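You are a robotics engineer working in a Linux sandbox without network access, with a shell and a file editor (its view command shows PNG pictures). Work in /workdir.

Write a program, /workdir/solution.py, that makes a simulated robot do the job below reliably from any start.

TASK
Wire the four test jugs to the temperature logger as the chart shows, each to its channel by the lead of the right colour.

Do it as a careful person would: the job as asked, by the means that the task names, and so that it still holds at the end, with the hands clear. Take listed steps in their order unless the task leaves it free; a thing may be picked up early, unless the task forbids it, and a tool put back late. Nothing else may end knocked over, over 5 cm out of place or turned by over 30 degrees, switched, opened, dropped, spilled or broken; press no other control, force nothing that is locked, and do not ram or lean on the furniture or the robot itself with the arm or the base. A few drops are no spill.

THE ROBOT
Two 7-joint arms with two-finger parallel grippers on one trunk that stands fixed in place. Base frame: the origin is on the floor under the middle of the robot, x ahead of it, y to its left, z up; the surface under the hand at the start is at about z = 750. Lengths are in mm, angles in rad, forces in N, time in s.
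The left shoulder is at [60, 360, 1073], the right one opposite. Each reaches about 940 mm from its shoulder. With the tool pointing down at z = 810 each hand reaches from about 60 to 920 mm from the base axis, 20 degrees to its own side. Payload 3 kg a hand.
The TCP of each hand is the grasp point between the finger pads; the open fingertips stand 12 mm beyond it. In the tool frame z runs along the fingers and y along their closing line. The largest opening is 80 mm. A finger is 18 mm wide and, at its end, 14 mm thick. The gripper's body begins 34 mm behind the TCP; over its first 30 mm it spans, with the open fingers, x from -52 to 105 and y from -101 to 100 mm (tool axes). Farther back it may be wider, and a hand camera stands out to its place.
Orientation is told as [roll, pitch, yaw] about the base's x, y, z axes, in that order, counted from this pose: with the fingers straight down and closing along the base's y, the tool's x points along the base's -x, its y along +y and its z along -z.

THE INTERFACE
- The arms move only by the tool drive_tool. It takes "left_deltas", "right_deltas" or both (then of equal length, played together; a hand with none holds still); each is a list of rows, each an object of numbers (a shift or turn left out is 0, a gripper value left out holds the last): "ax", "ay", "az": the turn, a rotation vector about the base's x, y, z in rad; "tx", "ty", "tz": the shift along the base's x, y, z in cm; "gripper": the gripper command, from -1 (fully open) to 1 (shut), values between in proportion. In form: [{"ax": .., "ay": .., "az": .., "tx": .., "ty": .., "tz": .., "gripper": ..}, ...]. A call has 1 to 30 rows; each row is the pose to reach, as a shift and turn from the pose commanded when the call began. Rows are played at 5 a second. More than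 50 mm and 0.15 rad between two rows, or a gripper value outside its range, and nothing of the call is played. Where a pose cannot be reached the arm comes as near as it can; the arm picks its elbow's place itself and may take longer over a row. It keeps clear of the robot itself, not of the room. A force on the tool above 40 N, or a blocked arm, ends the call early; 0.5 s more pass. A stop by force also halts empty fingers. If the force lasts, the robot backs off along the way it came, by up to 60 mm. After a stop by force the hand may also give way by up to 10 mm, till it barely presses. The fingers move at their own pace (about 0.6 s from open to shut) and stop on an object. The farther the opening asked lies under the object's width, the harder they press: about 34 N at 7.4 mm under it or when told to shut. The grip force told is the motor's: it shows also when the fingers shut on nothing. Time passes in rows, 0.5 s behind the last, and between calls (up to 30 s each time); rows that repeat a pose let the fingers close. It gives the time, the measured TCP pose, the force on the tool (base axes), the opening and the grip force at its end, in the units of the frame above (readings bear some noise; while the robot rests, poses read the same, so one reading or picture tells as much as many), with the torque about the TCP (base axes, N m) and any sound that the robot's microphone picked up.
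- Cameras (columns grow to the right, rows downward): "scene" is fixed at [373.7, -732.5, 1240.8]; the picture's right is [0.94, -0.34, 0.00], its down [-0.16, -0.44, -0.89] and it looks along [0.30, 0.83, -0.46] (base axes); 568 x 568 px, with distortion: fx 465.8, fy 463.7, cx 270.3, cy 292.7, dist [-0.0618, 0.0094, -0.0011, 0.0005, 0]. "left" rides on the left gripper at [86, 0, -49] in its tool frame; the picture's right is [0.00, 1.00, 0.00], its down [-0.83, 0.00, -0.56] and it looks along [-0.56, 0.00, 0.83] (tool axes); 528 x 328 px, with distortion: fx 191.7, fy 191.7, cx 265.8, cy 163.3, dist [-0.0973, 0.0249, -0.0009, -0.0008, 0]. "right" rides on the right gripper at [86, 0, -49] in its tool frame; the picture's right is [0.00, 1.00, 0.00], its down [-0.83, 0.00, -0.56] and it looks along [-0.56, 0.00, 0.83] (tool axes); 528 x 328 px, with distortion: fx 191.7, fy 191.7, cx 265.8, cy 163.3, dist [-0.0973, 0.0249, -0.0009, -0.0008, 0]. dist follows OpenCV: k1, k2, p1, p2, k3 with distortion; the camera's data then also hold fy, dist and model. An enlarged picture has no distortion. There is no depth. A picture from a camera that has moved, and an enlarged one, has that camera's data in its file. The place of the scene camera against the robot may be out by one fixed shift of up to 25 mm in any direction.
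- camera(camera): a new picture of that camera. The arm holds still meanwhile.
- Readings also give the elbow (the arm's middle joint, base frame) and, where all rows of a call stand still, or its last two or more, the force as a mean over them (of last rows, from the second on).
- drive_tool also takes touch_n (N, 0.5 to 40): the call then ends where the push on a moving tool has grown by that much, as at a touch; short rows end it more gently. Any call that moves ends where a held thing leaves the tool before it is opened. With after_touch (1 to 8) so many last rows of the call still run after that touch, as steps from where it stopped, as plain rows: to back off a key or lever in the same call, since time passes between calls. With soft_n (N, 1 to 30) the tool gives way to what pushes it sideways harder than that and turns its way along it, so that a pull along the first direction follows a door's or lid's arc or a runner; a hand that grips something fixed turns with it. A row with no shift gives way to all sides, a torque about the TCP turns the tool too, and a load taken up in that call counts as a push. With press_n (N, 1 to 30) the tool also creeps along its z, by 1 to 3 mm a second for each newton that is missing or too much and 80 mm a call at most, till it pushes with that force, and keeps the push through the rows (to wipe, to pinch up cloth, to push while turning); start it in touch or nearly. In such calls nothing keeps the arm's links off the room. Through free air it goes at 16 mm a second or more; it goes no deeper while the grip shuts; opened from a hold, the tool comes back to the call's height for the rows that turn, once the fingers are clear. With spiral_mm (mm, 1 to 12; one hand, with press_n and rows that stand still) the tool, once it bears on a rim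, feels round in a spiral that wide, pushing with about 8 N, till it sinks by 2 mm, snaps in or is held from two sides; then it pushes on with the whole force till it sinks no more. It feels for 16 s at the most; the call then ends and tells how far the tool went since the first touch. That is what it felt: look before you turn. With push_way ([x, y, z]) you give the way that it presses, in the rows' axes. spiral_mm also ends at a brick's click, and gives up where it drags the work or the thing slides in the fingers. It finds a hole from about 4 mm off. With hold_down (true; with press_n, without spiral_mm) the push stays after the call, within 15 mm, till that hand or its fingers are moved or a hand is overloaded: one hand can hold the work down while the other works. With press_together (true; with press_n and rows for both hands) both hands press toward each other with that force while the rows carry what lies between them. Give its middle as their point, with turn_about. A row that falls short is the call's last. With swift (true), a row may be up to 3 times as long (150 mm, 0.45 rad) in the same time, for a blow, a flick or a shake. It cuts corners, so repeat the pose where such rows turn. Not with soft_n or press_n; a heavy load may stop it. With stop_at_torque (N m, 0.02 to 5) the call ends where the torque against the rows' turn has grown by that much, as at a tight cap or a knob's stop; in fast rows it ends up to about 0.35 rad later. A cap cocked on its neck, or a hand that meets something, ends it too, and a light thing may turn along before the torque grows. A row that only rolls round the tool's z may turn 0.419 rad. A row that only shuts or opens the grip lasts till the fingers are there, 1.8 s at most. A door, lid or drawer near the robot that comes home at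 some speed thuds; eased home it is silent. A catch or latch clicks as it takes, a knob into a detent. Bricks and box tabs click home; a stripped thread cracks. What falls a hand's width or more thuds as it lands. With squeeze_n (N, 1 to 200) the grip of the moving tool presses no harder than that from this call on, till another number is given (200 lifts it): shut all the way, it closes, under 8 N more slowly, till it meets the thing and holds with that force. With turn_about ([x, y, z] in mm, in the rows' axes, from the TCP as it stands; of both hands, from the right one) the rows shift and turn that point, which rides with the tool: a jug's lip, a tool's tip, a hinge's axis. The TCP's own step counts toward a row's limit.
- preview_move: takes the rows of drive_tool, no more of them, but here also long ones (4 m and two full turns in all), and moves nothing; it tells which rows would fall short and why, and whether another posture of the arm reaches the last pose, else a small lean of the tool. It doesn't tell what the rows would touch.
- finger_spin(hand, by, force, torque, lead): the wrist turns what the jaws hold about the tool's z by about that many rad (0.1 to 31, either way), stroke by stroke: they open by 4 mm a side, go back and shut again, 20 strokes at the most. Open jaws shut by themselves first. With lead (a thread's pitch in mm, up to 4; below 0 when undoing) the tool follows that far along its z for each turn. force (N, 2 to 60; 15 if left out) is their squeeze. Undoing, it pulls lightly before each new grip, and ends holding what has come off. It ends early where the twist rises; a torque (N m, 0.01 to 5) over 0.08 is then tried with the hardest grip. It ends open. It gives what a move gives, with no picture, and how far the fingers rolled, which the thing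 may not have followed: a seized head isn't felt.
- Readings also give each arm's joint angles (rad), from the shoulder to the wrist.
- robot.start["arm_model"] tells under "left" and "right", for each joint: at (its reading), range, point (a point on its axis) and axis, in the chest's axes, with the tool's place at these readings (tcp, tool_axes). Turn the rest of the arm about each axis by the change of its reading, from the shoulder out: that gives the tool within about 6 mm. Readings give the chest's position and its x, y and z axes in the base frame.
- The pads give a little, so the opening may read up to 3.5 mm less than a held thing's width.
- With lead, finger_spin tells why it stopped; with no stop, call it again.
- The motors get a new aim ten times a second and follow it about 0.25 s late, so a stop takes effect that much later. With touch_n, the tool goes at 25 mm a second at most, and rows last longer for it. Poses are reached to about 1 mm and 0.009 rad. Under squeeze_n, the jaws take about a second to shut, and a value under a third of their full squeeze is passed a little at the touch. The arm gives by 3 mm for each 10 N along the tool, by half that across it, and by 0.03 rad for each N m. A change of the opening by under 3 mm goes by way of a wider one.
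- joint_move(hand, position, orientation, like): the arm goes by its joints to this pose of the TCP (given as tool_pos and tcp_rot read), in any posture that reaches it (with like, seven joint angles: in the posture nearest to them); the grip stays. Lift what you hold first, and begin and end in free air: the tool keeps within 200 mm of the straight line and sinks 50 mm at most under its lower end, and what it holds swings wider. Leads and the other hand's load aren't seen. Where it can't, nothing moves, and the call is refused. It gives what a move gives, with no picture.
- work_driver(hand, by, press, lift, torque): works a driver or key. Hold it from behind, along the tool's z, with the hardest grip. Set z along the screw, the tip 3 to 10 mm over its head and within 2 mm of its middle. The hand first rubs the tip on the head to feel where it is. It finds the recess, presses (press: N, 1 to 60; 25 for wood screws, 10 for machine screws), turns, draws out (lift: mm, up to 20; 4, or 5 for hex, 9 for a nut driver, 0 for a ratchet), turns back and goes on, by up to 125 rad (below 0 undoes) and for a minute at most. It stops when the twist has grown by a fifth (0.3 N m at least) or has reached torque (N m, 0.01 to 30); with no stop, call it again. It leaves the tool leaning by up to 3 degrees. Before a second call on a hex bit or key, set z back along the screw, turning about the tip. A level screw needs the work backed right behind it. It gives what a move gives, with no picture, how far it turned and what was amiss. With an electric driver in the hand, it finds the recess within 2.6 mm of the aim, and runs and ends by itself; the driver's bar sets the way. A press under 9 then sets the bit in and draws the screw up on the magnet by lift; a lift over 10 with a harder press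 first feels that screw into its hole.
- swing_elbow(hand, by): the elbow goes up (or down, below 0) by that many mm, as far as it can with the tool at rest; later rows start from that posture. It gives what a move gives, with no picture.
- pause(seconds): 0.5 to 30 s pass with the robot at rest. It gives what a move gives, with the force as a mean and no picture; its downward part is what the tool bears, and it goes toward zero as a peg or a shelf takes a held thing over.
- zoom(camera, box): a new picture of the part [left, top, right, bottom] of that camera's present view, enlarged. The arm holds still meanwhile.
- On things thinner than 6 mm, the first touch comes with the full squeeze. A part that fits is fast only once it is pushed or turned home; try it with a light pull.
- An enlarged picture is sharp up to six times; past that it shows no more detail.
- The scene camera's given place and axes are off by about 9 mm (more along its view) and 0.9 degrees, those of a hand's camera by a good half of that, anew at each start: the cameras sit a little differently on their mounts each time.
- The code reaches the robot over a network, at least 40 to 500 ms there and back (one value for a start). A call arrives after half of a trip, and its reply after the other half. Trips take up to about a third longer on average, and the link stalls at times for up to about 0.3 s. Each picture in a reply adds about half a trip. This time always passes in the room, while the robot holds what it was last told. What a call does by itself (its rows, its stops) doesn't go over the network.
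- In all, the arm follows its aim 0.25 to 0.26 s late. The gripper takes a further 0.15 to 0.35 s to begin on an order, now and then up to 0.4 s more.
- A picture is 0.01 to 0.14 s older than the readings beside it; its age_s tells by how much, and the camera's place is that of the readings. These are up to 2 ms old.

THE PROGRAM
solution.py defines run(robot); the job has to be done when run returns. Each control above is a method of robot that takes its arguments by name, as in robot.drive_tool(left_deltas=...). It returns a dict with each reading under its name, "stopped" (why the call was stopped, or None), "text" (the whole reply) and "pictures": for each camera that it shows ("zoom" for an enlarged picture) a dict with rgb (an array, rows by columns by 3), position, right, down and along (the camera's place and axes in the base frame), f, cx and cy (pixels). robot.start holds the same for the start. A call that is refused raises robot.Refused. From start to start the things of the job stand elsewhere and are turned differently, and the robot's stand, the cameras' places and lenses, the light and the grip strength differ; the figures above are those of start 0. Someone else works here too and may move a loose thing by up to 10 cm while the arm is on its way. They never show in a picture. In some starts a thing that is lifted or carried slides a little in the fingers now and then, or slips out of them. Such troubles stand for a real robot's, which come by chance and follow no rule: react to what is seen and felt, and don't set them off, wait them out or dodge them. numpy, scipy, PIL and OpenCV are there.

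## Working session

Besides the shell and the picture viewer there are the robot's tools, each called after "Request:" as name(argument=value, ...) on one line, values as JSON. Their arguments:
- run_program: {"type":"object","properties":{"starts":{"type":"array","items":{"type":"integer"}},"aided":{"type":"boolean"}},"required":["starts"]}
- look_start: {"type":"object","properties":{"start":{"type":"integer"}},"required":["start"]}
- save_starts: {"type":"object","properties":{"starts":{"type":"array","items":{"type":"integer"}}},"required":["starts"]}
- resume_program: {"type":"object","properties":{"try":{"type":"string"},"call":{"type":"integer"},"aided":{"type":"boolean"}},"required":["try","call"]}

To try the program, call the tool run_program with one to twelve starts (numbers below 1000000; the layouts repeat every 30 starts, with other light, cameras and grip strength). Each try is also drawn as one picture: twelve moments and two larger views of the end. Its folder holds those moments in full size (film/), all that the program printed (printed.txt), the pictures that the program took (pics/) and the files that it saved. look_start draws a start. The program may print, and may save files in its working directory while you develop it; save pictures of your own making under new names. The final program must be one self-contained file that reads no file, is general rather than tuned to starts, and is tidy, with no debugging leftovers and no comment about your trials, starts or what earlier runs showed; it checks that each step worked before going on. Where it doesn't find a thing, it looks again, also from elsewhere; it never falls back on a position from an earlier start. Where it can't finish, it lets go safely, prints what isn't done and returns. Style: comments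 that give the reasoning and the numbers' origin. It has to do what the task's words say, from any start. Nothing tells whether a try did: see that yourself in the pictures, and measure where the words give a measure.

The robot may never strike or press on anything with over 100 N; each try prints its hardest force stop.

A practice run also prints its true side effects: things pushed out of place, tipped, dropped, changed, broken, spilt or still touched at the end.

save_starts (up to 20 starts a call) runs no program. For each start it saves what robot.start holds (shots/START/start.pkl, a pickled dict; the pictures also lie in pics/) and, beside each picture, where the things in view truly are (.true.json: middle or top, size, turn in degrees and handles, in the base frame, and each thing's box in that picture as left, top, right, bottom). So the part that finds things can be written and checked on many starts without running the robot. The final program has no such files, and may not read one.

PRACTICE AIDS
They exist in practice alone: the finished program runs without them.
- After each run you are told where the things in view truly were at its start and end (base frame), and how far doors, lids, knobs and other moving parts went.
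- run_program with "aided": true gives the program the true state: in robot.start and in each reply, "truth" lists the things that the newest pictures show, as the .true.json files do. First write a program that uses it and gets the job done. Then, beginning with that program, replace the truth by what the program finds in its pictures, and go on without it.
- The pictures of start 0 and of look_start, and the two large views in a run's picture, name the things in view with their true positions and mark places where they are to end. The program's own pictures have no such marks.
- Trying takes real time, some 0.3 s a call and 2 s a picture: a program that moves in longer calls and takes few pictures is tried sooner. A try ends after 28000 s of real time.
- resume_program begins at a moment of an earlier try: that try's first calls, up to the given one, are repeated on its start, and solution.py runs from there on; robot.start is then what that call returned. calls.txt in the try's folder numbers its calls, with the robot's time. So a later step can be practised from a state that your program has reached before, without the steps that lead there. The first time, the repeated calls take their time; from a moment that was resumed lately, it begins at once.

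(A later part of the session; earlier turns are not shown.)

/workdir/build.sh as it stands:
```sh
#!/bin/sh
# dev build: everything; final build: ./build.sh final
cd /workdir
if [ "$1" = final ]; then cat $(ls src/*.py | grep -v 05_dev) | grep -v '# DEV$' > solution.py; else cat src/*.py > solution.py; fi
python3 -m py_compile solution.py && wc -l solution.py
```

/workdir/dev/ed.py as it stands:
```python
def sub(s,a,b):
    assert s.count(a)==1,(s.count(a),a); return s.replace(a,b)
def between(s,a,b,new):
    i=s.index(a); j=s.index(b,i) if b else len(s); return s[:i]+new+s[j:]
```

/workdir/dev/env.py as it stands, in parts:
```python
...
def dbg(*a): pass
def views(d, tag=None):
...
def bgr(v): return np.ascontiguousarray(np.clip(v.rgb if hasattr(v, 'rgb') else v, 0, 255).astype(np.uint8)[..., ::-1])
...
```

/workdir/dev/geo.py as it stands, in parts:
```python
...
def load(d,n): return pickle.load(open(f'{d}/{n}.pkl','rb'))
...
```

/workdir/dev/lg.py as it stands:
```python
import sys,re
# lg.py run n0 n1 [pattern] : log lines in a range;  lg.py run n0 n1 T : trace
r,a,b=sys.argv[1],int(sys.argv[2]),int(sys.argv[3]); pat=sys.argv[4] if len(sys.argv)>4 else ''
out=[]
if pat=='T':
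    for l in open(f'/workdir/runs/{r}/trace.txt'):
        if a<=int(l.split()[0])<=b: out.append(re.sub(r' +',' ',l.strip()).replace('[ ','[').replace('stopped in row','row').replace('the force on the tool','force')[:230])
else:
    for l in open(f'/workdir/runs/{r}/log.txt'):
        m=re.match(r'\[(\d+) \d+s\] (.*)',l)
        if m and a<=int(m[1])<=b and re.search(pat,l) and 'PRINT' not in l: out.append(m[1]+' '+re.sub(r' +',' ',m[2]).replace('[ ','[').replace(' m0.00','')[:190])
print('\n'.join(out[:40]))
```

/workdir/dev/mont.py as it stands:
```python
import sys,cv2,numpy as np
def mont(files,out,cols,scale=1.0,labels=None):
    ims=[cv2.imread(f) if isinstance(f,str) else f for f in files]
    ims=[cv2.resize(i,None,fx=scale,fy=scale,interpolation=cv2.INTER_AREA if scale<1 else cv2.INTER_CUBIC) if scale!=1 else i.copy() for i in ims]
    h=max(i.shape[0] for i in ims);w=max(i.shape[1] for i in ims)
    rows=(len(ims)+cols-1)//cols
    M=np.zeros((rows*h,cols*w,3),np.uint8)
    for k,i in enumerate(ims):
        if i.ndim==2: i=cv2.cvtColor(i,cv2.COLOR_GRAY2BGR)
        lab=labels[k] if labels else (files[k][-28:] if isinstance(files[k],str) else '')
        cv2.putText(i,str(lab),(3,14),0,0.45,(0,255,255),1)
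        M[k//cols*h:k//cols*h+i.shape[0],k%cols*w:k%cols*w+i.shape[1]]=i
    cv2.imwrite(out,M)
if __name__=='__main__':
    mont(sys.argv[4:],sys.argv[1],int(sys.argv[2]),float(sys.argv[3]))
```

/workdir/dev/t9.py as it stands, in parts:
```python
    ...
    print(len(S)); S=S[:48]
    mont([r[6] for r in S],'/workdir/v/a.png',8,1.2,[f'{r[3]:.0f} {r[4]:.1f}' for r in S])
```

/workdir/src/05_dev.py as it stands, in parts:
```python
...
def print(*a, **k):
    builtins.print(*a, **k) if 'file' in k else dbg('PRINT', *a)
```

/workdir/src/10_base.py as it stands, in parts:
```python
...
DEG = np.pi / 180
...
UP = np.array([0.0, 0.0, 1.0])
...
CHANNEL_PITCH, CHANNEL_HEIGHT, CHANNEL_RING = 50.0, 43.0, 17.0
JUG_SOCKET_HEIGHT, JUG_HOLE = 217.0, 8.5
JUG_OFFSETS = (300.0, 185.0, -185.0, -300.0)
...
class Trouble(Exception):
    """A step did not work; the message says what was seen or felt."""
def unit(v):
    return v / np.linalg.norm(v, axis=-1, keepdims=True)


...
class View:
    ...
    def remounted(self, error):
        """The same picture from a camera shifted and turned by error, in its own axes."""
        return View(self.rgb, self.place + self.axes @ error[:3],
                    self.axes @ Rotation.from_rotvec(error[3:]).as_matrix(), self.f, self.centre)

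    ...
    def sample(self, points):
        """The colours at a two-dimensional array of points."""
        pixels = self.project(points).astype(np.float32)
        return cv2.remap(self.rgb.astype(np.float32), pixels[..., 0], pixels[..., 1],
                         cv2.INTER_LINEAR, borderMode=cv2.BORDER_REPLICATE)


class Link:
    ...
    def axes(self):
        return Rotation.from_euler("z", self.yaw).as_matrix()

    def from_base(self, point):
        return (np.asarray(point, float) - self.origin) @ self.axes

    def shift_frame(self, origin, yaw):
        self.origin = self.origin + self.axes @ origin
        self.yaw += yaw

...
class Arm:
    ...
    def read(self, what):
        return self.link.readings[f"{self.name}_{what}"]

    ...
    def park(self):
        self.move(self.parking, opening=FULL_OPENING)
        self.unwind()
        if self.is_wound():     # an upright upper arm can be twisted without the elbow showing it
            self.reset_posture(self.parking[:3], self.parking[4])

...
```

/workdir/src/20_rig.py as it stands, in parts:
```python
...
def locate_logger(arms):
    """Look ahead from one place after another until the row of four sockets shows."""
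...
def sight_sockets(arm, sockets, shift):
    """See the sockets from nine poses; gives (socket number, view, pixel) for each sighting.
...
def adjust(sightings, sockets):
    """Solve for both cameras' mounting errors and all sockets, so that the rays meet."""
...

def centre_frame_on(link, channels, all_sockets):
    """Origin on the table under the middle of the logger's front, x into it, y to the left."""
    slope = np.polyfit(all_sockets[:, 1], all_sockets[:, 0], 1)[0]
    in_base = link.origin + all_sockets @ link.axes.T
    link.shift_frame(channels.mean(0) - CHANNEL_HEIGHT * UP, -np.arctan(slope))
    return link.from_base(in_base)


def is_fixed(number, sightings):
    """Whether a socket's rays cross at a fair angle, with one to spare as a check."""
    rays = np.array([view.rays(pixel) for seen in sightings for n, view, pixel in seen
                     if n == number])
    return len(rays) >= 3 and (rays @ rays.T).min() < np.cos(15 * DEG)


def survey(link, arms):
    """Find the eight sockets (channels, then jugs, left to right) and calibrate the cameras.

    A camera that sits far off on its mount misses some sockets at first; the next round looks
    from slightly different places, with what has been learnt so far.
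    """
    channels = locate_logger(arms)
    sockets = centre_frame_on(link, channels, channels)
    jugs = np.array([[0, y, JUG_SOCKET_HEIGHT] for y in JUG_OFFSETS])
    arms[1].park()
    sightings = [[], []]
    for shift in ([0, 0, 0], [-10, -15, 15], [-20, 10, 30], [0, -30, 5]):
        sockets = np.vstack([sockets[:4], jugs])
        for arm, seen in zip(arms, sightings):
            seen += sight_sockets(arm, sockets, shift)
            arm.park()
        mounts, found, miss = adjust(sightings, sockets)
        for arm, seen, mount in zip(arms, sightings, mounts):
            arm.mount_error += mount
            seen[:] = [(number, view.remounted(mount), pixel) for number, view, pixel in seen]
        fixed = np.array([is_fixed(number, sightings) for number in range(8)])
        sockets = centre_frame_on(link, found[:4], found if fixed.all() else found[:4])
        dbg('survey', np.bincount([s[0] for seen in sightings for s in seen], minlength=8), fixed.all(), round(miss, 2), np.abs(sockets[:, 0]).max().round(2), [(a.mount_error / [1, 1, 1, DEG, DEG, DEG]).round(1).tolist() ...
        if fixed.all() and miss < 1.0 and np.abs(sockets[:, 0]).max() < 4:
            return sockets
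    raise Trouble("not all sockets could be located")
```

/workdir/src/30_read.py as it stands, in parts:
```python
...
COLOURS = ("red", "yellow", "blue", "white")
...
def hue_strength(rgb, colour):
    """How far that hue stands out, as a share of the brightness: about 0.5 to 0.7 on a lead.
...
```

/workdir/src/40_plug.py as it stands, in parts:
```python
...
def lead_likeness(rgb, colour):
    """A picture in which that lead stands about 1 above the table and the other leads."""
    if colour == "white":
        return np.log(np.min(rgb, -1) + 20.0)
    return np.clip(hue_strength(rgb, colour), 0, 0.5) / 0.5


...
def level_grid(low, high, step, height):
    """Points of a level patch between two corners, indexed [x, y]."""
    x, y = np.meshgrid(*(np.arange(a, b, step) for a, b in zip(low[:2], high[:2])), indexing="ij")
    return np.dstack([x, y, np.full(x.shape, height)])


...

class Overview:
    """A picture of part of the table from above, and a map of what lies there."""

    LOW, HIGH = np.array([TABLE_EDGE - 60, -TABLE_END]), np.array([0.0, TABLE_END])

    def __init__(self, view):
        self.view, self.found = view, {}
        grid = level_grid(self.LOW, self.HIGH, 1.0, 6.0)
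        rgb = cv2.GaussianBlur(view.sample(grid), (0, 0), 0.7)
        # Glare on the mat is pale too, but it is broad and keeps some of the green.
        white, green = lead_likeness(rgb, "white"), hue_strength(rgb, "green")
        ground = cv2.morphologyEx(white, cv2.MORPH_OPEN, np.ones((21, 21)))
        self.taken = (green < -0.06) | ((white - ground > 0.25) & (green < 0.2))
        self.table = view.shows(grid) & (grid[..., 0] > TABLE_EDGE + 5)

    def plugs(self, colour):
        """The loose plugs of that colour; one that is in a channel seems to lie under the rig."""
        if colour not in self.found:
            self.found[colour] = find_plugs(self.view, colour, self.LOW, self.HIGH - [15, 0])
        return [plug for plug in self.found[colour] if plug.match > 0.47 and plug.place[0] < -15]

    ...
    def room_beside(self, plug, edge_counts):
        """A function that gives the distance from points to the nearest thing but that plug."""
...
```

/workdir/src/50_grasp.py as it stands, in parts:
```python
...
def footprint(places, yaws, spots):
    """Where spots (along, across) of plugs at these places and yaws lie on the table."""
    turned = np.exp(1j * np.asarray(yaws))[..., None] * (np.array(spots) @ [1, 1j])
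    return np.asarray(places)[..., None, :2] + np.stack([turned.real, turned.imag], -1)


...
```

Request:
run_program(starts=[32,33,36,38,39,41,43,45], aided=true)

```text
start 32: the program ran to its end; ended at 222 s after 176 calls; force stops 0; side effects: none; picture: runs/020_start32/film.png
truly, at the start (base frame, mm): yellow lead middle [566.0, -69.0, 753.0]; yellow plug middle [568.0, 208.0, 757.0], turned -180.0 degrees; yellow plug middle [563.0, -346.0, 757.0], turned 179.0 degrees; white lead middle [651.0, 18.0, 753.0]; white plug middle [654.0, 295.0, 757.0], turned -175.0 degrees; white plug middle [647.0, -259.0, 757.0], turned 177.0 degrees; red lead middle [536.0, 66.0, 753.0]; red plug middle [552.0, 343.0, 757.0], turned 177.0 degrees; red plug middle [518.0, -210.0, 757.0], turned 176.0 degrees; blue lead middle [604.0, 32.0, 753.0]; blue plug middle [598.0, 309.0, 757.0], turned -178.0 degrees; blue plug middle [607.0, -245.0, 757.0], turned -180.0 degrees
truly, at the end (base frame, mm): yellow lead middle [566.0, -69.0, 753.0]; yellow plug middle [568.0, 208.0, 757.0], turned -180.0 degrees; yellow plug middle [563.0, -346.0, 757.0], turned 179.0 degrees; white lead middle [651.0, 18.0, 753.0]; white plug middle [654.0, 295.0, 757.0], turned -175.0 degrees; white plug middle [647.0, -259.0, 757.0], turned 177.0 degrees; red lead middle [536.0, 66.0, 753.0]; red plug middle [552.0, 343.0, 757.0], turned 177.0 degrees; red plug middle [518.0, -210.0, 757.0], turned 176.0 degrees; blue lead middle [604.0, 32.0, 753.0]; blue plug middle [598.0, 309.0, 757.0], turned -178.0 degrees; blue plug middle [607.0, -245.0, 757.0], turned -180.0 degrees; large steel spring middle [605.0, -570.0, 766.0], turned -90.0 degrees

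start 33: the program ran to its end; ended at 872 s after 533 calls; force stops 1, the hardest at 40 N; side effects: none; picture: runs/020_start33/film.png
truly, at the start (base frame, mm): yellow lead middle [575.0, -143.0, 753.0]; yellow plug middle [580.0, 133.0, 757.0], turned 180.0 degrees; yellow plug middle [568.0, -420.0, 757.0], turned 178.0 degrees; white lead middle [559.0, 22.0, 753.0]; white plug middle [555.0, 299.0, 757.0], turned -173.0 degrees; white plug middle [563.0, -255.0, 757.0], turned 179.0 degrees; red lead middle [410.0, -101.0, 753.0]; red plug middle [404.0, 176.0, 757.0], turned -178.0 degrees; red plug middle [414.0, -377.0, 757.0], turned -180.0 degrees; blue lead middle [521.0, 0.0, 753.0]; blue plug middle [514.0, 277.0, 757.0], turned -178.0 degrees; blue plug middle [525.0, -276.0, 757.0], turned -180.0 degrees; large steel spring middle [505.0, -620.0, 766.0], turned -90.0 degrees
truly, at the end (base frame, mm): yellow lead middle [532.0, 132.0, 833.0]; yellow plug middle [637.0, 250.0, 967.0], turned 90.0 degrees; yellow plug middle [637.0, -25.0, 793.0], turned -92.0 degrees; white lead middle [528.0, 63.0, 833.0]; white plug middle [637.0, 135.0, 967.0], turned -90.0 degrees; white plug middle [637.0, 25.0, 793.0], turned 88.0 degrees; red lead middle [515.0, -212.0, 829.0]; red plug middle [637.0, -125.0, 793.0], turned 93.0 degrees; red plug middle [637.0, -235.0, 967.0], turned -92.0 degrees; blue lead middle [520.0, -226.0, 840.0]; blue plug middle [637.0, -75.0, 793.0], turned 92.0 degrees; blue plug middle [637.0, -350.0, 967.0], turned -94.0 degrees; large steel spring middle [505.0, -620.0, 766.0], turned -90.0 degrees; white pump bellows middle [495.0, -700.0, 770.0], turned -90.0 degrees; marker pen middle [875.0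, -490.0, 759.0], turned -70.0 degrees

start 36: the program ran to its end; ended at 794 s after 480 calls; force stops 0; side effects: none; picture: runs/020_start36/film.png
truly, at the start (base frame, mm): yellow lead middle [479.0, 89.0, 753.0]; yellow plug middle [480.0, 366.0, 757.0], turned -180.0 degrees; yellow plug middle [476.0, -188.0, 757.0], turned 179.0 degrees; white lead middle [539.0, -64.0, 753.0]; white plug middle [410.0, 166.0, 758.0], turned 64.0 degrees; white plug middle [563.0, -334.0, 758.0], turned 47.0 degrees; red lead middle [434.0, 105.0, 753.0]; red plug middle [442.0, 382.0, 758.0], turned -8.0 degrees; red plug middle [426.0, -171.0, 758.0], turned 11.0 degrees; blue lead middle [597.0, 60.0, 753.0]; blue plug middle [591.0, 336.0, 757.0], turned 2.0 degrees; blue plug middle [581.0, -214.0, 757.0], turned -12.0 degrees
truly, at the end (base frame, mm): yellow lead middle [523.0, 217.0, 843.0]; yellow plug middle [637.0, 350.0, 967.0], turned 90.0 degrees; yellow plug middle [637.0, 75.0, 793.0], turned 90.0 degrees; white lead middle [518.0, 178.0, 831.0]; white plug middle [637.0, 235.0, 967.0], turned 90.0 degrees; white plug middle [637.0, 125.0, 793.0], turned -93.0 degrees; red lead middle [515.0, -110.0, 829.0]; red plug middle [637.0, -25.0, 793.0], turned -95.0 degrees; red plug middle [637.0, -135.0, 967.0], turned -91.0 degrees; blue lead middle [519.0, -118.0, 843.0]; blue plug middle [637.0, 25.0, 793.0], turned -96.0 degrees; blue plug middle [637.0, -250.0, 967.0], turned -90.0 degrees; large steel spring middle [505.0, -520.0, 766.0], turned -90.0 degrees; marker pen middle [875.0, -390.0, 759.0], turned -70.0 degrees; white pump bellows middle [495.0, -600.0, 770.0], turned -90.0 degrees

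start 38: the program ran to its end; ended at 773 s after 504 calls; force stops 0; side effects: none; picture: runs/020_start38/film.png
truly, at the start (base frame, mm): yellow lead middle [461.0, -25.0, 753.0]; yellow plug middle [457.0, 252.0, 757.0], turned 176.0 degrees; yellow plug middle [463.0, -302.0, 757.0], turned 180.0 degrees; white lead middle [566.0, 68.0, 753.0]; white plug middle [574.0, 345.0, 757.0], turned -175.0 degrees; white plug middle [559.0, -208.0, 757.0], turned 176.0 degrees; red lead middle [443.0, 72.0, 753.0]; red plug middle [476.0, 347.0, 757.0], turned 176.0 degrees; red plug middle [410.0, -203.0, 757.0], turned 172.0 degrees; blue lead middle [509.0, -48.0, 753.0]; blue plug middle [518.0, 228.0, 757.0], turned 179.0 degrees; blue plug middle [499.0, -325.0, 757.0], turned 177.0 degrees; large steel spring middle [505.0, -570.0, 766.0], turned -90.0 degrees; marker pen middle [875.0, -440.0, 759.0], turned -70.0 degrees
truly, at the end (base frame, mm): yellow lead middle [532.0, 132.0, 860.0]; yellow plug middle [637.0, 300.0, 967.0], turned 91.0 degrees; yellow plug middle [637.0, 25.0, 793.0], turned -90.0 degrees; white lead middle [538.0, 102.0, 829.0]; white plug middle [637.0, 185.0, 967.0], turned -91.0 degrees; white plug middle [637.0, 75.0, 793.0], turned 91.0 degrees; red lead middle [516.0, -94.0, 848.0]; red plug middle [637.0, -75.0, 793.0], turned 90.0 degrees; red plug middle [637.0, -185.0, 967.0], turned -92.0 degrees; blue lead middle [528.0, -168.0, 836.0]; blue plug middle [637.0, -25.0, 793.0], turned 91.0 degrees; blue plug middle [637.0, -300.0, 967.0], turned -90.0 degrees; large steel spring middle [505.0, -570.0, 766.0], turned -90.0 degrees; white pump bellows middle [495.0, -650.0, 770.0], turned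 -90.0 degrees; marker pen middle [875.0, -440.0, 759.0], turned -70.0 degrees

start 39: the program ran to its end; ended at 912 s after 500 calls; force stops 0; side effects: none; picture: runs/020_start39/film.png
truly, at the start (base frame, mm): yellow lead middle [616.0, -161.0, 753.0]; yellow plug middle [565.0, 108.0, 757.0], turned -180.0 degrees; yellow plug middle [666.0, -430.0, 757.0], turned -170.0 degrees; white lead middle [671.0, 27.0, 753.0]; white plug middle [656.0, 304.0, 757.0], turned -171.0 degrees; white plug middle [685.0, -250.0, 757.0], turned -179.0 degrees; red lead middle [544.0, -129.0, 753.0]; red plug middle [510.0, 146.0, 757.0], turned -172.0 degrees; red plug middle [577.0, -404.0, 757.0], turned -174.0 degrees; blue lead middle [591.0, 1.0, 754.0]; blue plug middle [591.0, 273.0, 757.0], turned -173.0 degrees; blue plug middle [586.0, -264.0, 757.0], turned -161.0 degrees; large steel spring middle [605.0, -620.0, 766.0], turned -90.0 degrees
truly, at the end (base frame, mm): yellow lead middle [630.0, 129.0, 833.0]; yellow plug middle [737.0, 250.0, 967.0], turned 90.0 degrees; yellow plug middle [737.0, -25.0, 793.0], turned -101.0 degrees; white lead middle [610.0, 82.0, 831.0]; white plug middle [737.0, 135.0, 967.0], turned 90.0 degrees; white plug middle [737.0, 25.0, 793.0], turned 156.0 degrees; red lead middle [618.0, -212.0, 828.0]; red plug middle [737.0, -125.0, 793.0], turned -94.0 degrees; red plug middle [737.0, -235.0, 967.0], turned -92.0 degrees; blue lead middle [625.0, -226.0, 837.0]; blue plug middle [737.0, -75.0, 793.0], turned -91.0 degrees; blue plug middle [737.0, -350.0, 967.0], turned 91.0 degrees; large steel spring middle [605.0, -620.0, 766.0], turned -90.0 degrees; white pump bellows middle [595.0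, -700.0, 770.0], turned -90.0 degrees; marker pen middle [975.0, -490.0, 759.0], turned -70.0 degrees

start 41: the program ran to its end; ended at 922 s after 499 calls; force stops 0; side effects: none; picture: runs/020_start41/film.png
truly, at the start (base frame, mm): yellow lead middle [563.0, -64.0, 753.0]; yellow plug middle [567.0, 213.0, 757.0], turned 180.0 degrees; yellow plug middle [557.0, -341.0, 757.0], turned 178.0 degrees; white lead middle [682.0, 12.0, 753.0]; white plug middle [693.0, 289.0, 757.0], turned -176.0 degrees; white plug middle [671.0, -265.0, 757.0], turned 176.0 degrees; red lead middle [506.0, -76.0, 753.0]; red plug middle [508.0, 201.0, 757.0], turned -180.0 degrees; red plug middle [502.0, -352.0, 757.0], turned 179.0 degrees; blue lead middle [646.0, -121.0, 753.0]; blue plug middle [616.0, 154.0, 757.0], turned -173.0 degrees; blue plug middle [673.0, -397.0, 757.0], turned -175.0 degrees; large steel spring middle [605.0, -620.0, 766.0], turned -90.0 degrees
truly, at the end (base frame, mm): yellow lead middle [626.0, 92.0, 852.0]; yellow plug middle [737.0, 250.0, 967.0], turned 99.0 degrees; yellow plug middle [737.0, -25.0, 793.0], turned 93.0 degrees; white lead middle [644.0, 95.0, 837.0]; white plug middle [737.0, 135.0, 967.0], turned 90.0 degrees; white plug middle [737.0, 25.0, 793.0], turned 97.0 degrees; red lead middle [594.0, -191.0, 870.0]; red plug middle [737.0, -125.0, 793.0], turned 93.0 degrees; red plug middle [737.0, -235.0, 967.0], turned -92.0 degrees; blue lead middle [636.0, -180.0, 856.0]; blue plug middle [737.0, -75.0, 793.0], turned 97.0 degrees; blue plug middle [737.0, -350.0, 967.0], turned -110.0 degrees; large steel spring middle [605.0, -620.0, 766.0], turned -90.0 degrees; white pump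 bellows middle [595.0, -700.0, 770.0], turned -90.0 degrees; marker pen middle [975.0, -490.0, 759.0], turned -70.0 degrees

start 43: the program ran to its end; ended at 995 s after 693 calls; force stops 0; side effects: none; picture: runs/020_start43/film.png
truly, at the start (base frame, mm): yellow lead middle [524.0, -47.0, 754.0]; yellow plug middle [485.0, 227.0, 757.0], turned -172.0 degrees; yellow plug middle [559.0, -322.0, 757.0], turned -173.0 degrees; white lead middle [537.0, -51.0, 753.0]; white plug middle [582.0, 223.0, 757.0], turned 168.0 degrees; white plug middle [490.0, -324.0, 757.0], turned 169.0 degrees; red lead middle [425.0, 18.0, 753.0]; red plug middle [419.0, 295.0, 757.0], turned -178.0 degrees; red plug middle [430.0, -259.0, 757.0], turned -180.0 degrees; blue lead middle [575.0, 123.0, 753.0]; blue plug middle [559.0, 400.0, 757.0], turned -176.0 degrees; blue plug middle [589.0, -154.0, 757.0], turned -178.0 degrees
truly, at the end (base frame, mm): yellow lead middle [524.0, 221.0, 839.0]; yellow plug middle [637.0, 350.0, 967.0], turned -118.0 degrees; yellow plug middle [637.0, 75.0, 793.0], turned 92.0 degrees; white lead middle [521.0, 179.0, 829.0]; white plug middle [637.0, 235.0, 967.0], turned 90.0 degrees; white plug middle [637.0, 125.0, 793.0], turned 96.0 degrees; red lead middle [516.0, -109.0, 828.0]; red plug middle [637.0, -25.0, 793.0], turned 92.0 degrees; red plug middle [637.0, -135.0, 967.0], turned -91.0 degrees; blue lead middle [521.0, -120.0, 843.0]; blue plug middle [637.0, 25.0, 793.0], turned 92.0 degrees; blue plug middle [637.0, -250.0, 967.0], turned -88.0 degrees; large steel spring middle [505.0, -520.0, 766.0], turned -90.0 degrees; white pump bellows middle [495.0, -600.0, 770.0], turned -90.0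 degrees; marker pen middle [875.0, -390.0, 759.0], turned -70.0 degrees

start 45: the program ran to its end; ended at 922 s after 537 calls; force stops 0; side effects: none; picture: runs/020_start45/film.png
truly, at the start (base frame, mm): yellow lead middle [569.0, -9.0, 753.0]; yellow plug middle [569.0, 268.0, 757.0], turned -180.0 degrees; yellow plug middle [566.0, -286.0, 757.0], turned 179.0 degrees; white lead middle [660.0, 63.0, 754.0]; white plug middle [649.0, 339.0, 757.0], turned -179.0 degrees; white plug middle [718.0, -206.0, 766.0], turned -171.0 degrees; red lead middle [516.0, 34.0, 753.0]; red plug middle [529.0, 311.0, 757.0], turned 178.0 degrees; red plug middle [502.0, -242.0, 757.0], turned 176.0 degrees; blue lead middle [690.0, -42.0, 753.0]; blue plug middle [680.0, 226.0, 757.0], turned 18.0 degrees; blue plug middle [642.0, -309.0, 757.0], turned -1.0 degrees; large steel spring middle [605.0, -570.0, 766.0], turned -90.0 degrees
truly, at the end (base frame, mm): yellow lead middle [613.0, 164.0, 855.0]; yellow plug middle [737.0, 300.0, 967.0], turned 92.0 degrees; yellow plug middle [737.0, 25.0, 793.0], turned -112.0 degrees; white lead middle [629.0, 89.0, 838.0]; white plug middle [737.0, 185.0, 967.0], turned 145.0 degrees; white plug middle [737.0, 75.0, 793.0], turned -102.0 degrees; red lead middle [599.0, -149.0, 849.0]; red plug middle [737.0, -75.0, 793.0], turned 93.0 degrees; red plug middle [737.0, -185.0, 967.0], turned -92.0 degrees; blue lead middle [639.0, -138.0, 844.0]; blue plug middle [737.0, -25.0, 793.0], turned -91.0 degrees; blue plug middle [737.0, -300.0, 967.0], turned -91.0 degrees; large steel spring middle [605.0, -570.0, 766.0], turned -90.0 degrees; white pump bellows middle [595.0, -650.0, 770.0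], turned -90.0 degrees; marker pen middle [975.0, -440.0, 759.0], turned -70.0 degrees
```

```bash
cd /workdir && python3 dev/sum.py 020; cut -c1-200 runs/020_start32/log.txt; python3 - <<'E'
import sys; sys.path.insert(0,'dev')
from env import *
from builtins import print
V=[v for v in views('020_start32','sight_sockets') if v.d['hand']=='left']
V=[V[9+i] for i in (0,1,2,8)]
mont([bgr(v) for v in V],'v/a.png',2,1.0,[str(v.n) for v in V])
E
```

```text
32: [!176 not all sockets could be located] | el 394 
33:  Crs Cr Drs Dr 2rn 2rs@+ 1rp15e 1rs@+ 3le 3ls+ 4ls+ Bls Bl Ale Ale Als Al Bls Bl Al Bls+ Cr Dr Cr Dr Crs+ Ale Als+ Drs+ | el 429 HARD 291
36:  Ble Bl Crs Cr 3le 3ls+ 1re 1rs+ 2rn 2rs@+ 4ln 4ls+ Bl Als Aln Al Bl Al Bls+ Cr Dre Dr Cr Dr Crs+ Als+ Drs+ | el 365 
38:  Ale Al Crs Cr 1re 1rs+ 3ls+ 2rn 2rpn 2rs@+ 4ls+ Ble Bl Als Al Bl Al Bls+ Crs Cr Drs Dr Cr Dr Crs+ Als+ Drs+ | el 389 
39:  Als Al Dre Dr 1re 1rs@+ 2rs+ 3le 3lNs 3le 3ls+ 4ln 4ls+ Cre Cr Drs Dr Cr Dr Crs+ Ble Bl Al Bl Al Bls+ Als+ Drs+ | el 418 
41:  Als Al Crs Cr 1re 1rs+ 3ls+ 2rn 2re 2rNe 2re 2rs+ 4le 4ls+ Ble Bl Als Al Bl Al Bls+ Cr Drs Dr Cr Dr Crs+ Als+ Drs+ | el 395 
43:  Als Al Ble Bl Crs Cr 3le 3ls@+ 1rpn 1rs+ 2re 2rs+ 4ln 4ls+ Ble Bl Al Bl Al Bls+ Cr Dre Drn Drn Drn Dr Cr Drn Drn Drn Dre Drn Dr Crs+ Als@+ Drs+ | el 376 
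45:  Als Al 1rT Ble 1re 1r Crs Cr 1rs+ 3lpe 3lNs 3ln 3ls+ 2rs+ 4le 4ls+ Cr Dre Drn Drs Dr Cr Dr Crs@+ Bl Al Bl Al Bls+ Als+ Drs+ | el 388 
[43 51s] survey [12 12 12 10  1  4  3  4] False 0.25 0.07 [[5.3, -6.6, 16.5, -0.2, -0.1, 0.1], [5.6, 1.8, -4.5, 0.8, -0.4, -0.3]]
[83 101s] survey [25 25 25 23  4  8  7  8] True 6.51 6.41 [[-7.0, 14.8, 7.5, 2.8, 2.3, -1.0], [-8.9, 19.7, 8.6, 2.0, 3.3, -0.3]]
[130 160s] survey [38 38 38 32  7 12 11 11] True 6.59 10.99 [[10.0, 3.6, 17.7, 0.0, -1.6, 0.4], [-11.8, 11.5, 4.8, 1.1, 4.1, -0.3]]
[176 222s] survey [51 51 51 45  8 14 14 12] True 7.05 3.94 [[10.1, 4.2, 20.1, 0.4, -1.7, 0.6], [-9.5, 11.3, 3.2, 1.2, 3.1, -0.4]]
[176 222s] PRINT Not done: no lead is plugged in, because not all sockets could be located.
[176 222s] TROUBLE x x not all sockets could be located
```

View /workdir/v/a.png

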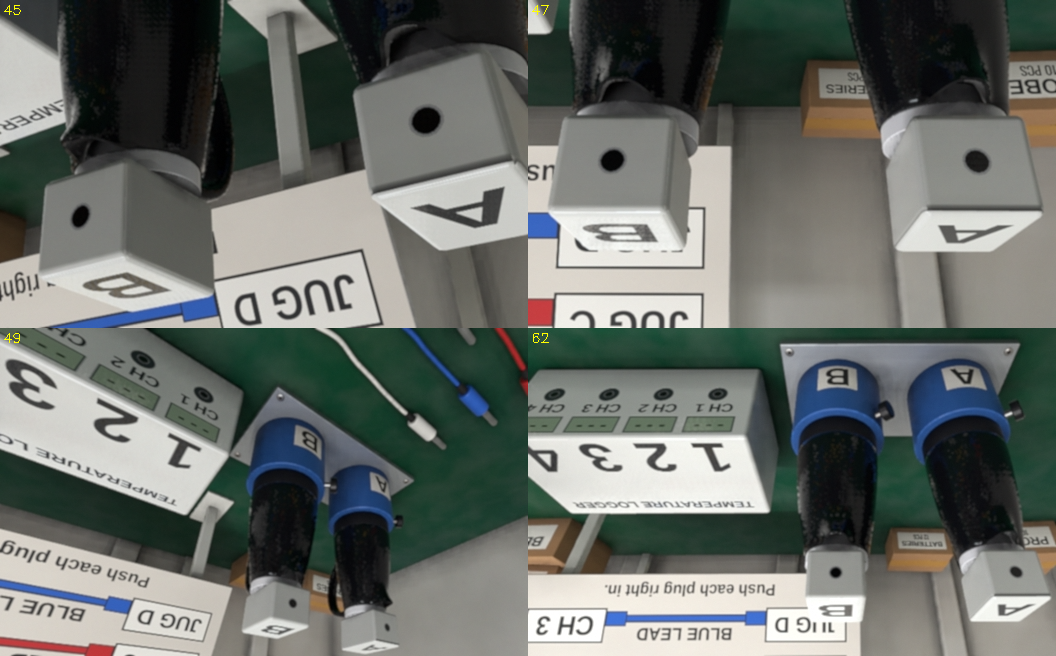

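```bash
cd /workdir && python3 - <<'E'
import sys; sys.path.insert(0,'dev')
from ed import *
s=open('src/20_rig.py').read()
s=between(s,'''    channels = locate_logger(arms)
    sockets''',None,'''    channels = locate_logger(arms)
    channels = centre_frame_on(link, channels)
    arms[1].park()
    sightings = [[], []]
    for shift in ([0, 0, 0], [-10, -15, 15], [-20, 10, 30], [0, -30, 5]):
        jugs = (channels.mean(0) + np.outer(JUG_OFFSETS, unit(channels[0] - channels[3]))
                + (JUG_SOCKET_HEIGHT - CHANNEL_HEIGHT) * UP)
        expected = np.vstack([channels, jugs])
        for arm, seen in zip(arms, sightings):
            seen += sight_sockets(arm, expected, shift)
            arm.park()
        mounts, sockets, miss = adjust(sightings, expected)
        for arm, seen, mount in zip(arms, sightings, mounts):
            arm.mount_error += mount
            seen[:] = [(number, view.remounted(mount), pixel) for number, view, pixel in seen]
        # All eight are in one upright plane, which checks the result.
        channels, (x, y, _) = sockets[:4], sockets.T
        off_plane = np.abs(x - np.polyval(np.polyfit(y, x, 1), y)).max()
        dbg('survey', np.bincount([s[0] for seen in sightings for s in seen], minlength=8), round(miss, 2), off_plane.round(2), [(a.mount_error / [1, 1, 1, DEG, DEG, DEG]).round(1).tolist() for a in arms])  # DEV
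        if miss < 1.0 and off_plane < 4 and all(is_fixed(n, sightings) for n in range(8)):
            return centre_frame_on(link, sockets)
    raise Trouble("not all sockets could be located")

''')
s=between(s,'def centre_frame_on(','def is_fixed','''def centre_frame_on(link, sockets):
    """Take up the rig's frame from these sockets, the channels first; gives them in that frame."""
    slope = np.polyfit(sockets[:, 1], sockets[:, 0], 1)[0]
    in_base = link.origin + sockets @ link.axes.T
    link.shift_frame(sockets[:4].mean(0) - CHANNEL_HEIGHT * UP, -np.arctan(slope))
    return link.from_base(in_base)


''')
s=sub(s,'''    channels = locate_logger(arms)
    channels = centre_frame_on(link, channels)
''','''    channels = centre_frame_on(link, locate_logger(arms))
''')
open('src/20_rig.py','w').write(s)
E
./build.sh; python3 dev/lg.py 020_start33 280 293 '.' | cut -c1-140; python3 dev/lg.py 020_start33 289 292 T | cut -c1-220; python3 dev/lg.py 020_start43 380 600 'find|place|tug|TROU|neigh' | sed 's/true.*//' | cut -c1-100;  python3 - <<'E'
import sys; sys.path.insert(0,'dev')
from env import *
from builtins import print
V=[v for v in views('020_start43','overview') if v.d['hand']=='right' and 380<v.n<620]
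V=[v for i,v in enumerate(V) if i==0 or v.n-V[i-1].n>3][:9]
mont([bgr(v) for v in V],'v/a.png',3,0.75,[str(v.n) for v in V])
E
```

```text
1505 solution.py
285 find jug B left None [<white [-126.2 336. 7.7] 100 -0.1 m0.92>] true [< [-126. 335.8 7.1] 101 0.0>]
286 find jug A left None [<yellow [-66.1 189.4 8.1] 89 0.0 m0.67>] true [< [-65.3 190.8 7.9] 90 1.6>]
286 place [-97. 416. 7.5] 94 room 21 pull 228 bend 0 ends [-1. 5. -0.]
288 close <yellow [-67.2 189.8 9.3] 89 0.8 m0.86> true < [-65.3 190.8 7.9] 90 1.6>
290 touch at [0.57 -0.07 -2.62] True
291 width 32.8
289 535.4 l [-68.5 189.5 32.6] [-1. -5. -0.] F [-0.8, -0.3, 0.0] w 43.1 [0.4 0.5 0. 2.2 -0.2 0.3 0.5] el 327 {'touch_n': 6}
290 538.7 l [-68. 189.8 23.1] [-1. -5. 0.] F [-0.4, 0.1, 0.9] w 43.1 [0.4 0.6 0. 2.2 -0.2 0.3 0.5] el 324 {'touch_n': 3.5} ["row 13 (left hand): force changed by as much as was asked; the commanded pose now lies on the r
291 540.8 l [-67.7 189.4 23.9] [-1. -5. -0.] F [0.1, -0.5, -0.1] w 32.8 [0.4 0.6 0. 2.2 -0.2 0.3 0.5] el 324 {'press_n': 4} ['row 6 (left hand): force passed its limit at 40 N (the readings are from after the stop); the 
292 541.9 l [-71.5 190.1 63.6] [-1. -5. -0.] F [0.3, -1.0, 0.6] w 33.8 [0.3 0.4 0. 2.2 -0.1 0.4 0.5] el 334
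386 find jug D right None [<blue [-91.5 -404.7 7.9] -99 0.7 m0.67>] 
386 place [-129. -408. 7.5] -111 room 18 pull 13 bend 0 pin [-99. 8. 0.]
406 find jug D right None [<blue [-127.6 -409.3 7.8] -109 0.4 m0.66>] 
406 place [-81. -440. 7.5] -92 room 14 pull 22 bend 0 pin [-109. 8. 0.]
428 find jug D right None [<blue [-81.4 -441.4 7.7] -91 1.0 m0.66>] 
428 place [-113. -440. 7.5] -101 room 14 pull 2 bend 0 pin [-91. 8. 0.]
447 find jug D right None [<blue [-112.7 -441.3 7.7] -100 1.0 m0.66>] 
448 find jug C right None [<red [-201.6 -355.1 8. ] -54 -3.5 m0.75>] 
449 find jug D right None [<blue [-112.8 -441.7 7.7] -100 1.3 m0.67>] 
449 place [-145. -432. 7.5] -111 room 17 pull -1 bend 0 pin [-100. 8. 0.]
473 find jug D right None [<blue [-145.2 -433.4 7.7] -111 1.1 m0.66>] 
473 place [-89. -448. 7.5] -91 room 17 pull 4 bend 0 pin [-111. 8. 0.]
493 find jug D right None [<blue [-87.6 -449.6 7.7] -90 0.8 m0.66>] 
493 place [-121. -440. 7.5] -102 room 14 pull -6 bend 0 pin [-90. 8. 0.]
516 find jug D right None [<blue [-121.8 -439.3 7.7] -101 0.8 m0.66>] 
516 place [-153. -432. 7.5] -97 room 15 pull 2 bend 15 ends [-11. 5. 0.]
533 find jug D right None [<blue [-153.3 -430.8 7.7] -97 0.9 m0.66>] 
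533 place [-97. -432. 7.5] -79 room 15 pull 3 bend 0 pin [-97. 8. -0.]
554 find jug D right None [<blue [-96.7 -433.2 7.7] -79 1.4 m0.66>] 
555 find jug C right None [<red [-201.8 -355.1 8. ] -54 -3.9 m0.75>] 
577 find jug A left None [<yellow [-150.1 403.2 8.1] 92 0.4 m0.79>] 
597 find jug D right None [<blue [-96.5 -433.2 7.6] -79 0.9 m0.66>] 
```

View /workdir/v/a.png

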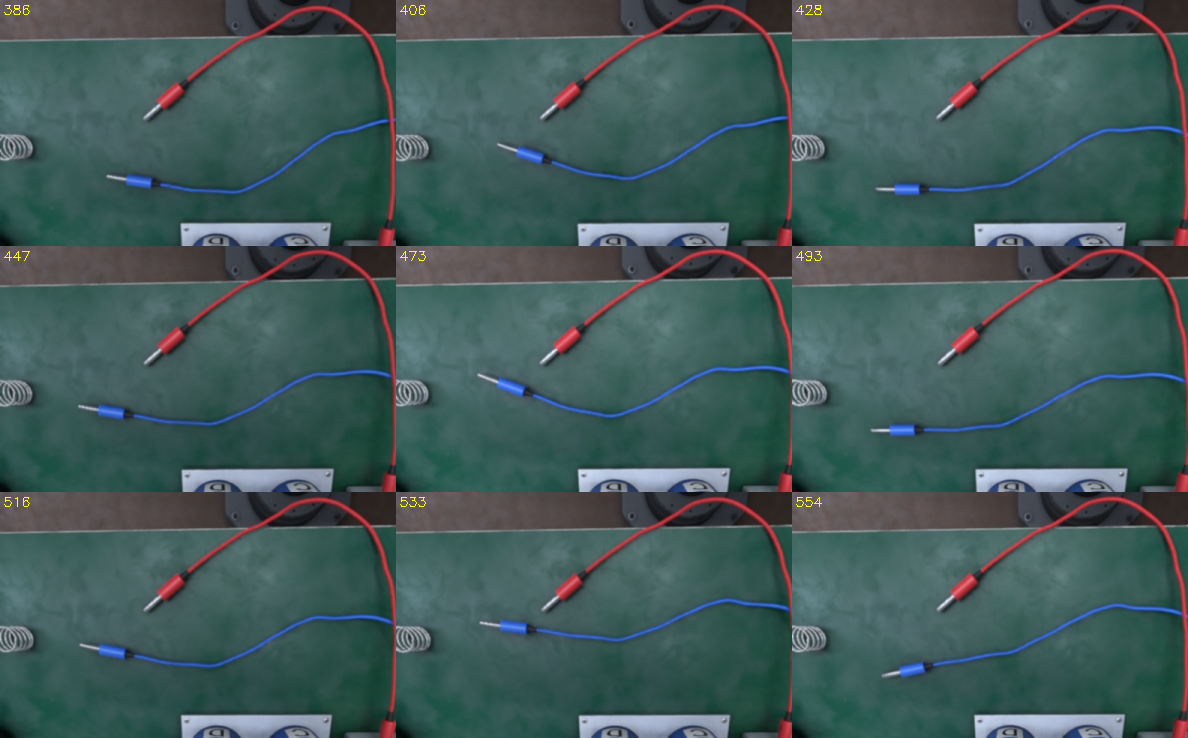

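```bash
cd /workdir && cat > dev/t10.py <<'E'
import sys; sys.path.insert(0,'/workdir/dev')
from env import *
from builtins import print
from multiprocessing import Pool
def new_taken(view):
    grid = level_grid(Overview.LOW, Overview.HIGH, 1.0, 6.0)
    rgb = cv2.GaussianBlur(view.sample(grid), (0, 0), 0.7)
    def th(a): return cv2.morphologyEx(a, cv2.MORPH_TOPHAT, np.ones((21,21)))
    hue=np.max([hue_strength(rgb,c) for c in COLOURS[:3]],0)
    peak=cv2.dilate(hue,np.ones((7,7)))
    return (hue>np.maximum(0.1,0.55*peak))|((th(lead_likeness(rgb,'white'))>0.25)&(hue_strength(rgb,'green')<0.2))
def one(run):
    cv2.setNumThreads(1); out=[]
    for v in views(run,'overview')[:2]:
        ov=Overview(v); T=[ov.taken,new_taken(v)]
        for c in COLOURS:
            for p in ov.plugs(c)[:1]:
                r=[]
                for t in T:
                    def prof(al):
                        q=footprint(p.place,p.yaw,[(al,a) for a in np.arange(-18,18.1,.5)])-ov.LOW
                        m=ndimage.map_coordinates(t.astype(float),q.T,order=1)>.5
                        l,_=ndimage.label(m); k=l[30:43].max(); return (l==k).sum()*.25 if k else 0
                    r+=[prof(0),prof(-38)]
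                out.append((v.run,v.d['hand'],c,*r))
        if v.run=='020_start43' and v.d['hand']=='right' or v.run=='020_start32' and v.d['hand']=='left':
            sl=np.s_[50:320,80:520] if v.d['hand']=='right' else np.s_[50:320,620:1060]
            im=bgr(v.sample(level_grid(ov.LOW,ov.HIGH,1.0,6.0)))
            cv2.imwrite(f'/workdir/v/{v.d["hand"]}.png',np.hstack([im[sl]]+[np.dstack([t[sl]*255]*3).astype(np.uint8) for t in T]))
    return out
if __name__=='__main__':
    R=sum(Pool(os.cpu_count()).map(one,sorted(glob.glob('/workdir/runs/01[3469]_*')+glob.glob('/workdir/runs/020_*'))),[])
    for c in COLOURS:
        a=np.array([r[3:] for r in R if r[2]==c]); print(c,len(a)); print(np.percentile(a,[0,5,50,90,97,100],axis=0).T)
E
OMP_NUM_THREADS=1 OPENBLAS_NUM_THREADS=1 timeout 560 python3 dev/t10.py
```

```text
red 86
[[ 8.5   8.5   9.    9.5  11.23 13.  ]
 [ 3.    3.    3.5   4.    4.73  9.5 ]
 [ 7.5   7.5   8.    8.    9.2  12.75]
 [ 0.5   2.    2.5   3.    3.61  4.75]]
yellow 86
[[ 2.    7.    8.    8.5   9.   11.5 ]
 [ 0.    1.5   2.5   3.    3.    3.  ]
 [ 8.    8.    8.5   9.    9.5  13.25]
 [ 2.5   3.    3.25  3.5   3.75  4.5 ]]
blue 86
[[ 8.5   8.5   9.    9.88 11.99 13.75]
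 [ 3.    3.    3.5   4.12  8.   11.75]
 [ 7.5   7.5   8.    8.5   9.25  9.75]
 [ 2.    2.5   2.75  3.12  4.4  11.25]]
white 86
[[ 0.    8.    8.75  9.5   9.5  12.5 ]
 [ 2.5   2.56  3.5   4.    5.    7.  ]
 [ 0.    8.    8.75  9.5   9.5   9.5 ]
 [ 2.5   2.75  3.5   4.    4.5   6.75]]
```

View /workdir/v/right.png

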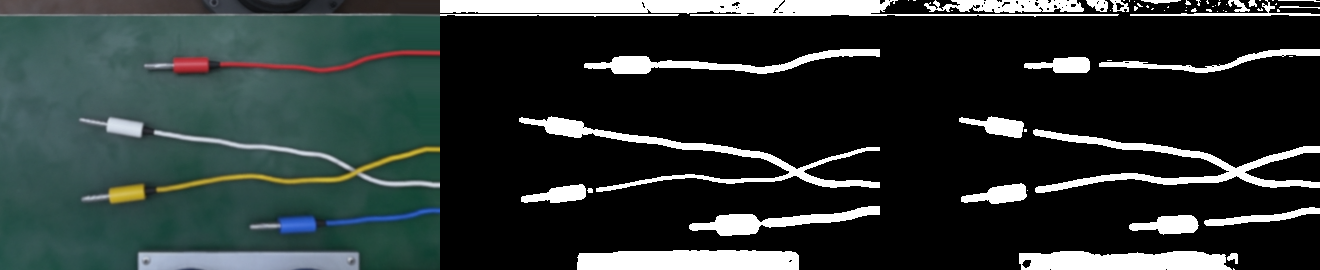

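```bash
cd /workdir && python3 - <<'E'
import sys; sys.path.insert(0,'dev')
from ed import *
s=open('src/40_plug.py').read()
s=sub(s,'''        self.taken = (green < -0.06) | ((white - ground > 0.25) & (green < 0.2))
''','''        pale = (white - ground > 0.25) & (green < 0.2)
        # Blur gives a coloured lead a halo; its true edge is where the hue has fallen to half.
        hue = np.max([hue_strength(rgb, colour) for colour in COLOURS[:3]], 0)
        coloured = ((green < -0.06) | (hue > 0.25)) & (hue > cv2.dilate(hue, np.ones((11, 11))) / 2)
        self.taken = pale | coloured
''')
open('src/40_plug.py','w').write(s)
E
./build.sh; OMP_NUM_THREADS=1 OPENBLAS_NUM_THREADS=1 timeout 560 python3 dev/t10.py | grep -A2 -E '^[a-z]'
```

```text
1509 solution.py
red 86
[[ 7.5   7.5   8.    8.    9.2  13.  ]
 [ 1.75  2.    2.5   3.    3.61  4.75]
--
yellow 86
[[ 8.    8.    8.5   9.    9.61 13.25]
 [ 2.5   3.    3.5   3.5   4.    4.5 ]
--
blue 86
[[ 7.5   7.5   8.25  8.75  9.25  9.75]
 [ 2.    2.5   3.    3.25  4.54 11.25]
--
white 86
[[0.   8.   8.75 9.5  9.5  9.5 ]
 [2.5  2.56 3.5  4.   4.5  6.75]
```

View /workdir/v/right.png

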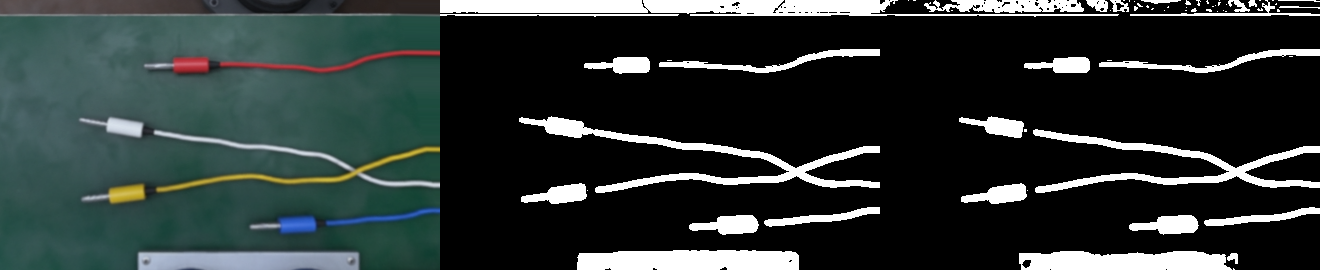

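```bash
cd /workdir && python3 - <<'E'
import sys; sys.path.insert(0,'dev')
from ed import *
s=open('src/40_plug.py').read()
s=between(s,'''        # Glare on the mat''','''        self.table =''','''        green = hue_strength(rgb, "green")
        hue = np.max([hue_strength(rgb, colour) for colour in COLOURS[:3]], 0)
        # Glare on the mat is pale too, but it is broad and keeps some of the green.
        pale = cv2.morphologyEx(lead_likeness(rgb, "white"), cv2.MORPH_TOPHAT, np.ones((21, 21)))
        self.taken = (without_halo(hue) & ((green < -0.06) | (hue > 0.25))
                      | without_halo(pale) & (pale > 0.25) & (green < 0.2))
''')
s=sub(s,'''class Overview:''','''def without_halo(strength):
    """Blur gives a lead a halo; its true edge is where the strength has fallen to half."""
    return strength > cv2.dilate(strength, np.ones((11, 11))) / 2


class Overview:''')
open('src/40_plug.py','w').write(s)
E
./build.sh; sed -i "s/S=sorted(.*/S=sorted([r for r in R if 0.7<r[5]<4.5],key=lambda r:r[5])/; s/glob.glob('.workdir.runs.01\[5-8\]_\*')/glob.glob('\/workdir\/runs\/019_*')+glob.glob('\/workdir\/runs\/020_*')/; s/{r\[3\]:.0f} {r\[4\]:.1f}/{r[5]:.1f}/" dev/t9.py;  OMP_NUM_THREADS=1 OPENBLAS_NUM_THREADS=1 timeout 560 python3 dev/t9.py
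```

```text
1512 solution.py
539 [  3   2   0   1   1   2 530]
539 [  3   1   0   1   2   1 531]
539 [ 87  23   9   6  21  51 342]
47
```

View /workdir/v/a.png

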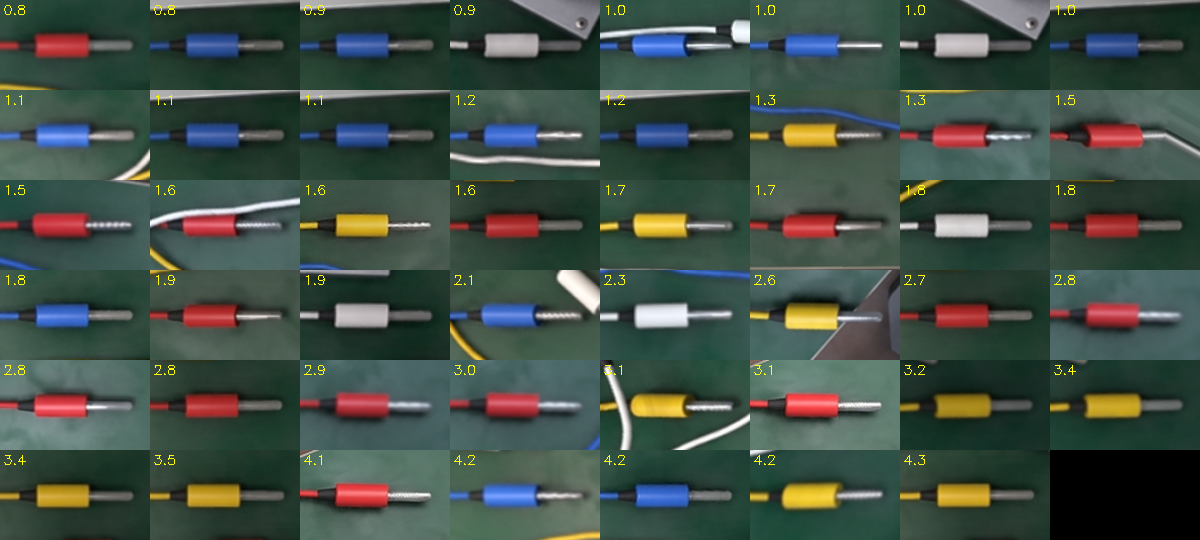

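```bash
cd /workdir && python3 - <<'E'
import sys; sys.path.insert(0,'dev')
from env import *
from builtins import print
R=pickle.load(open('v/pin.pkl','rb')); S=sorted([r for r in R if 0.7<r[5]<4.5],key=lambda r:r[5])
ims=[]
for i in (5,19,20,21,24,25,31,32):
    r=S[i]; v=[v for v in views(r[0],'overview') if v.n==r[1]][0]; ov=Overview(v); p=ov.plugs(r[2])[0]
    x,y=(p.place[:2]-ov.LOW).round().astype(int); sl=np.s_[x-32:x+32,y-48:y+48]
    im=cv2.resize(bgr(v.sample(level_grid(ov.LOW,ov.HIGH,1.0,6.0)))[sl],None,fx=3,fy=3,interpolation=0)
    g=level_grid(ov.LOW,ov.HIGH,1.0,6.0)[sl]; t=ov.room_beside(p,False)(g)<.5
    im[1::3,1::3][ov.taken[sl]]=(0,0,0); im[np.kron(t,np.ones((3,3)))>0]=(255,0,255); ims.append(im); print(r[:2],p)
mont(ims,'v/a.png',4,1.0)
E
```

```text
('019_start31', 98) <blue [-131.  -235.1    8. ] -90 -0.1 m0.76>
('020_start36', 64) <red [-202.6  323.     8.1] 89 -2.0 m0.80>
('020_start33', 286) <yellow [-66.1 189.4   8.1] 89 0.0 m0.67>
('019_start44', 56) <red [-236.5  162.8    7.6] 91 0.3 m0.76>
('020_start39', 79) <blue [-152.7  313.4    8. ] 97 -2.9 m0.77>
('020_start36', 242) <red [-206.1  165.2    7.5] 89 0.8 m0.76>
('020_start43', 386) <red [-201.2 -354.6    8. ] -54 -3.4 m0.75>
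('020_start43', 90) <red [-224.7  235.     7.9] 91 1.7 m0.78>
```

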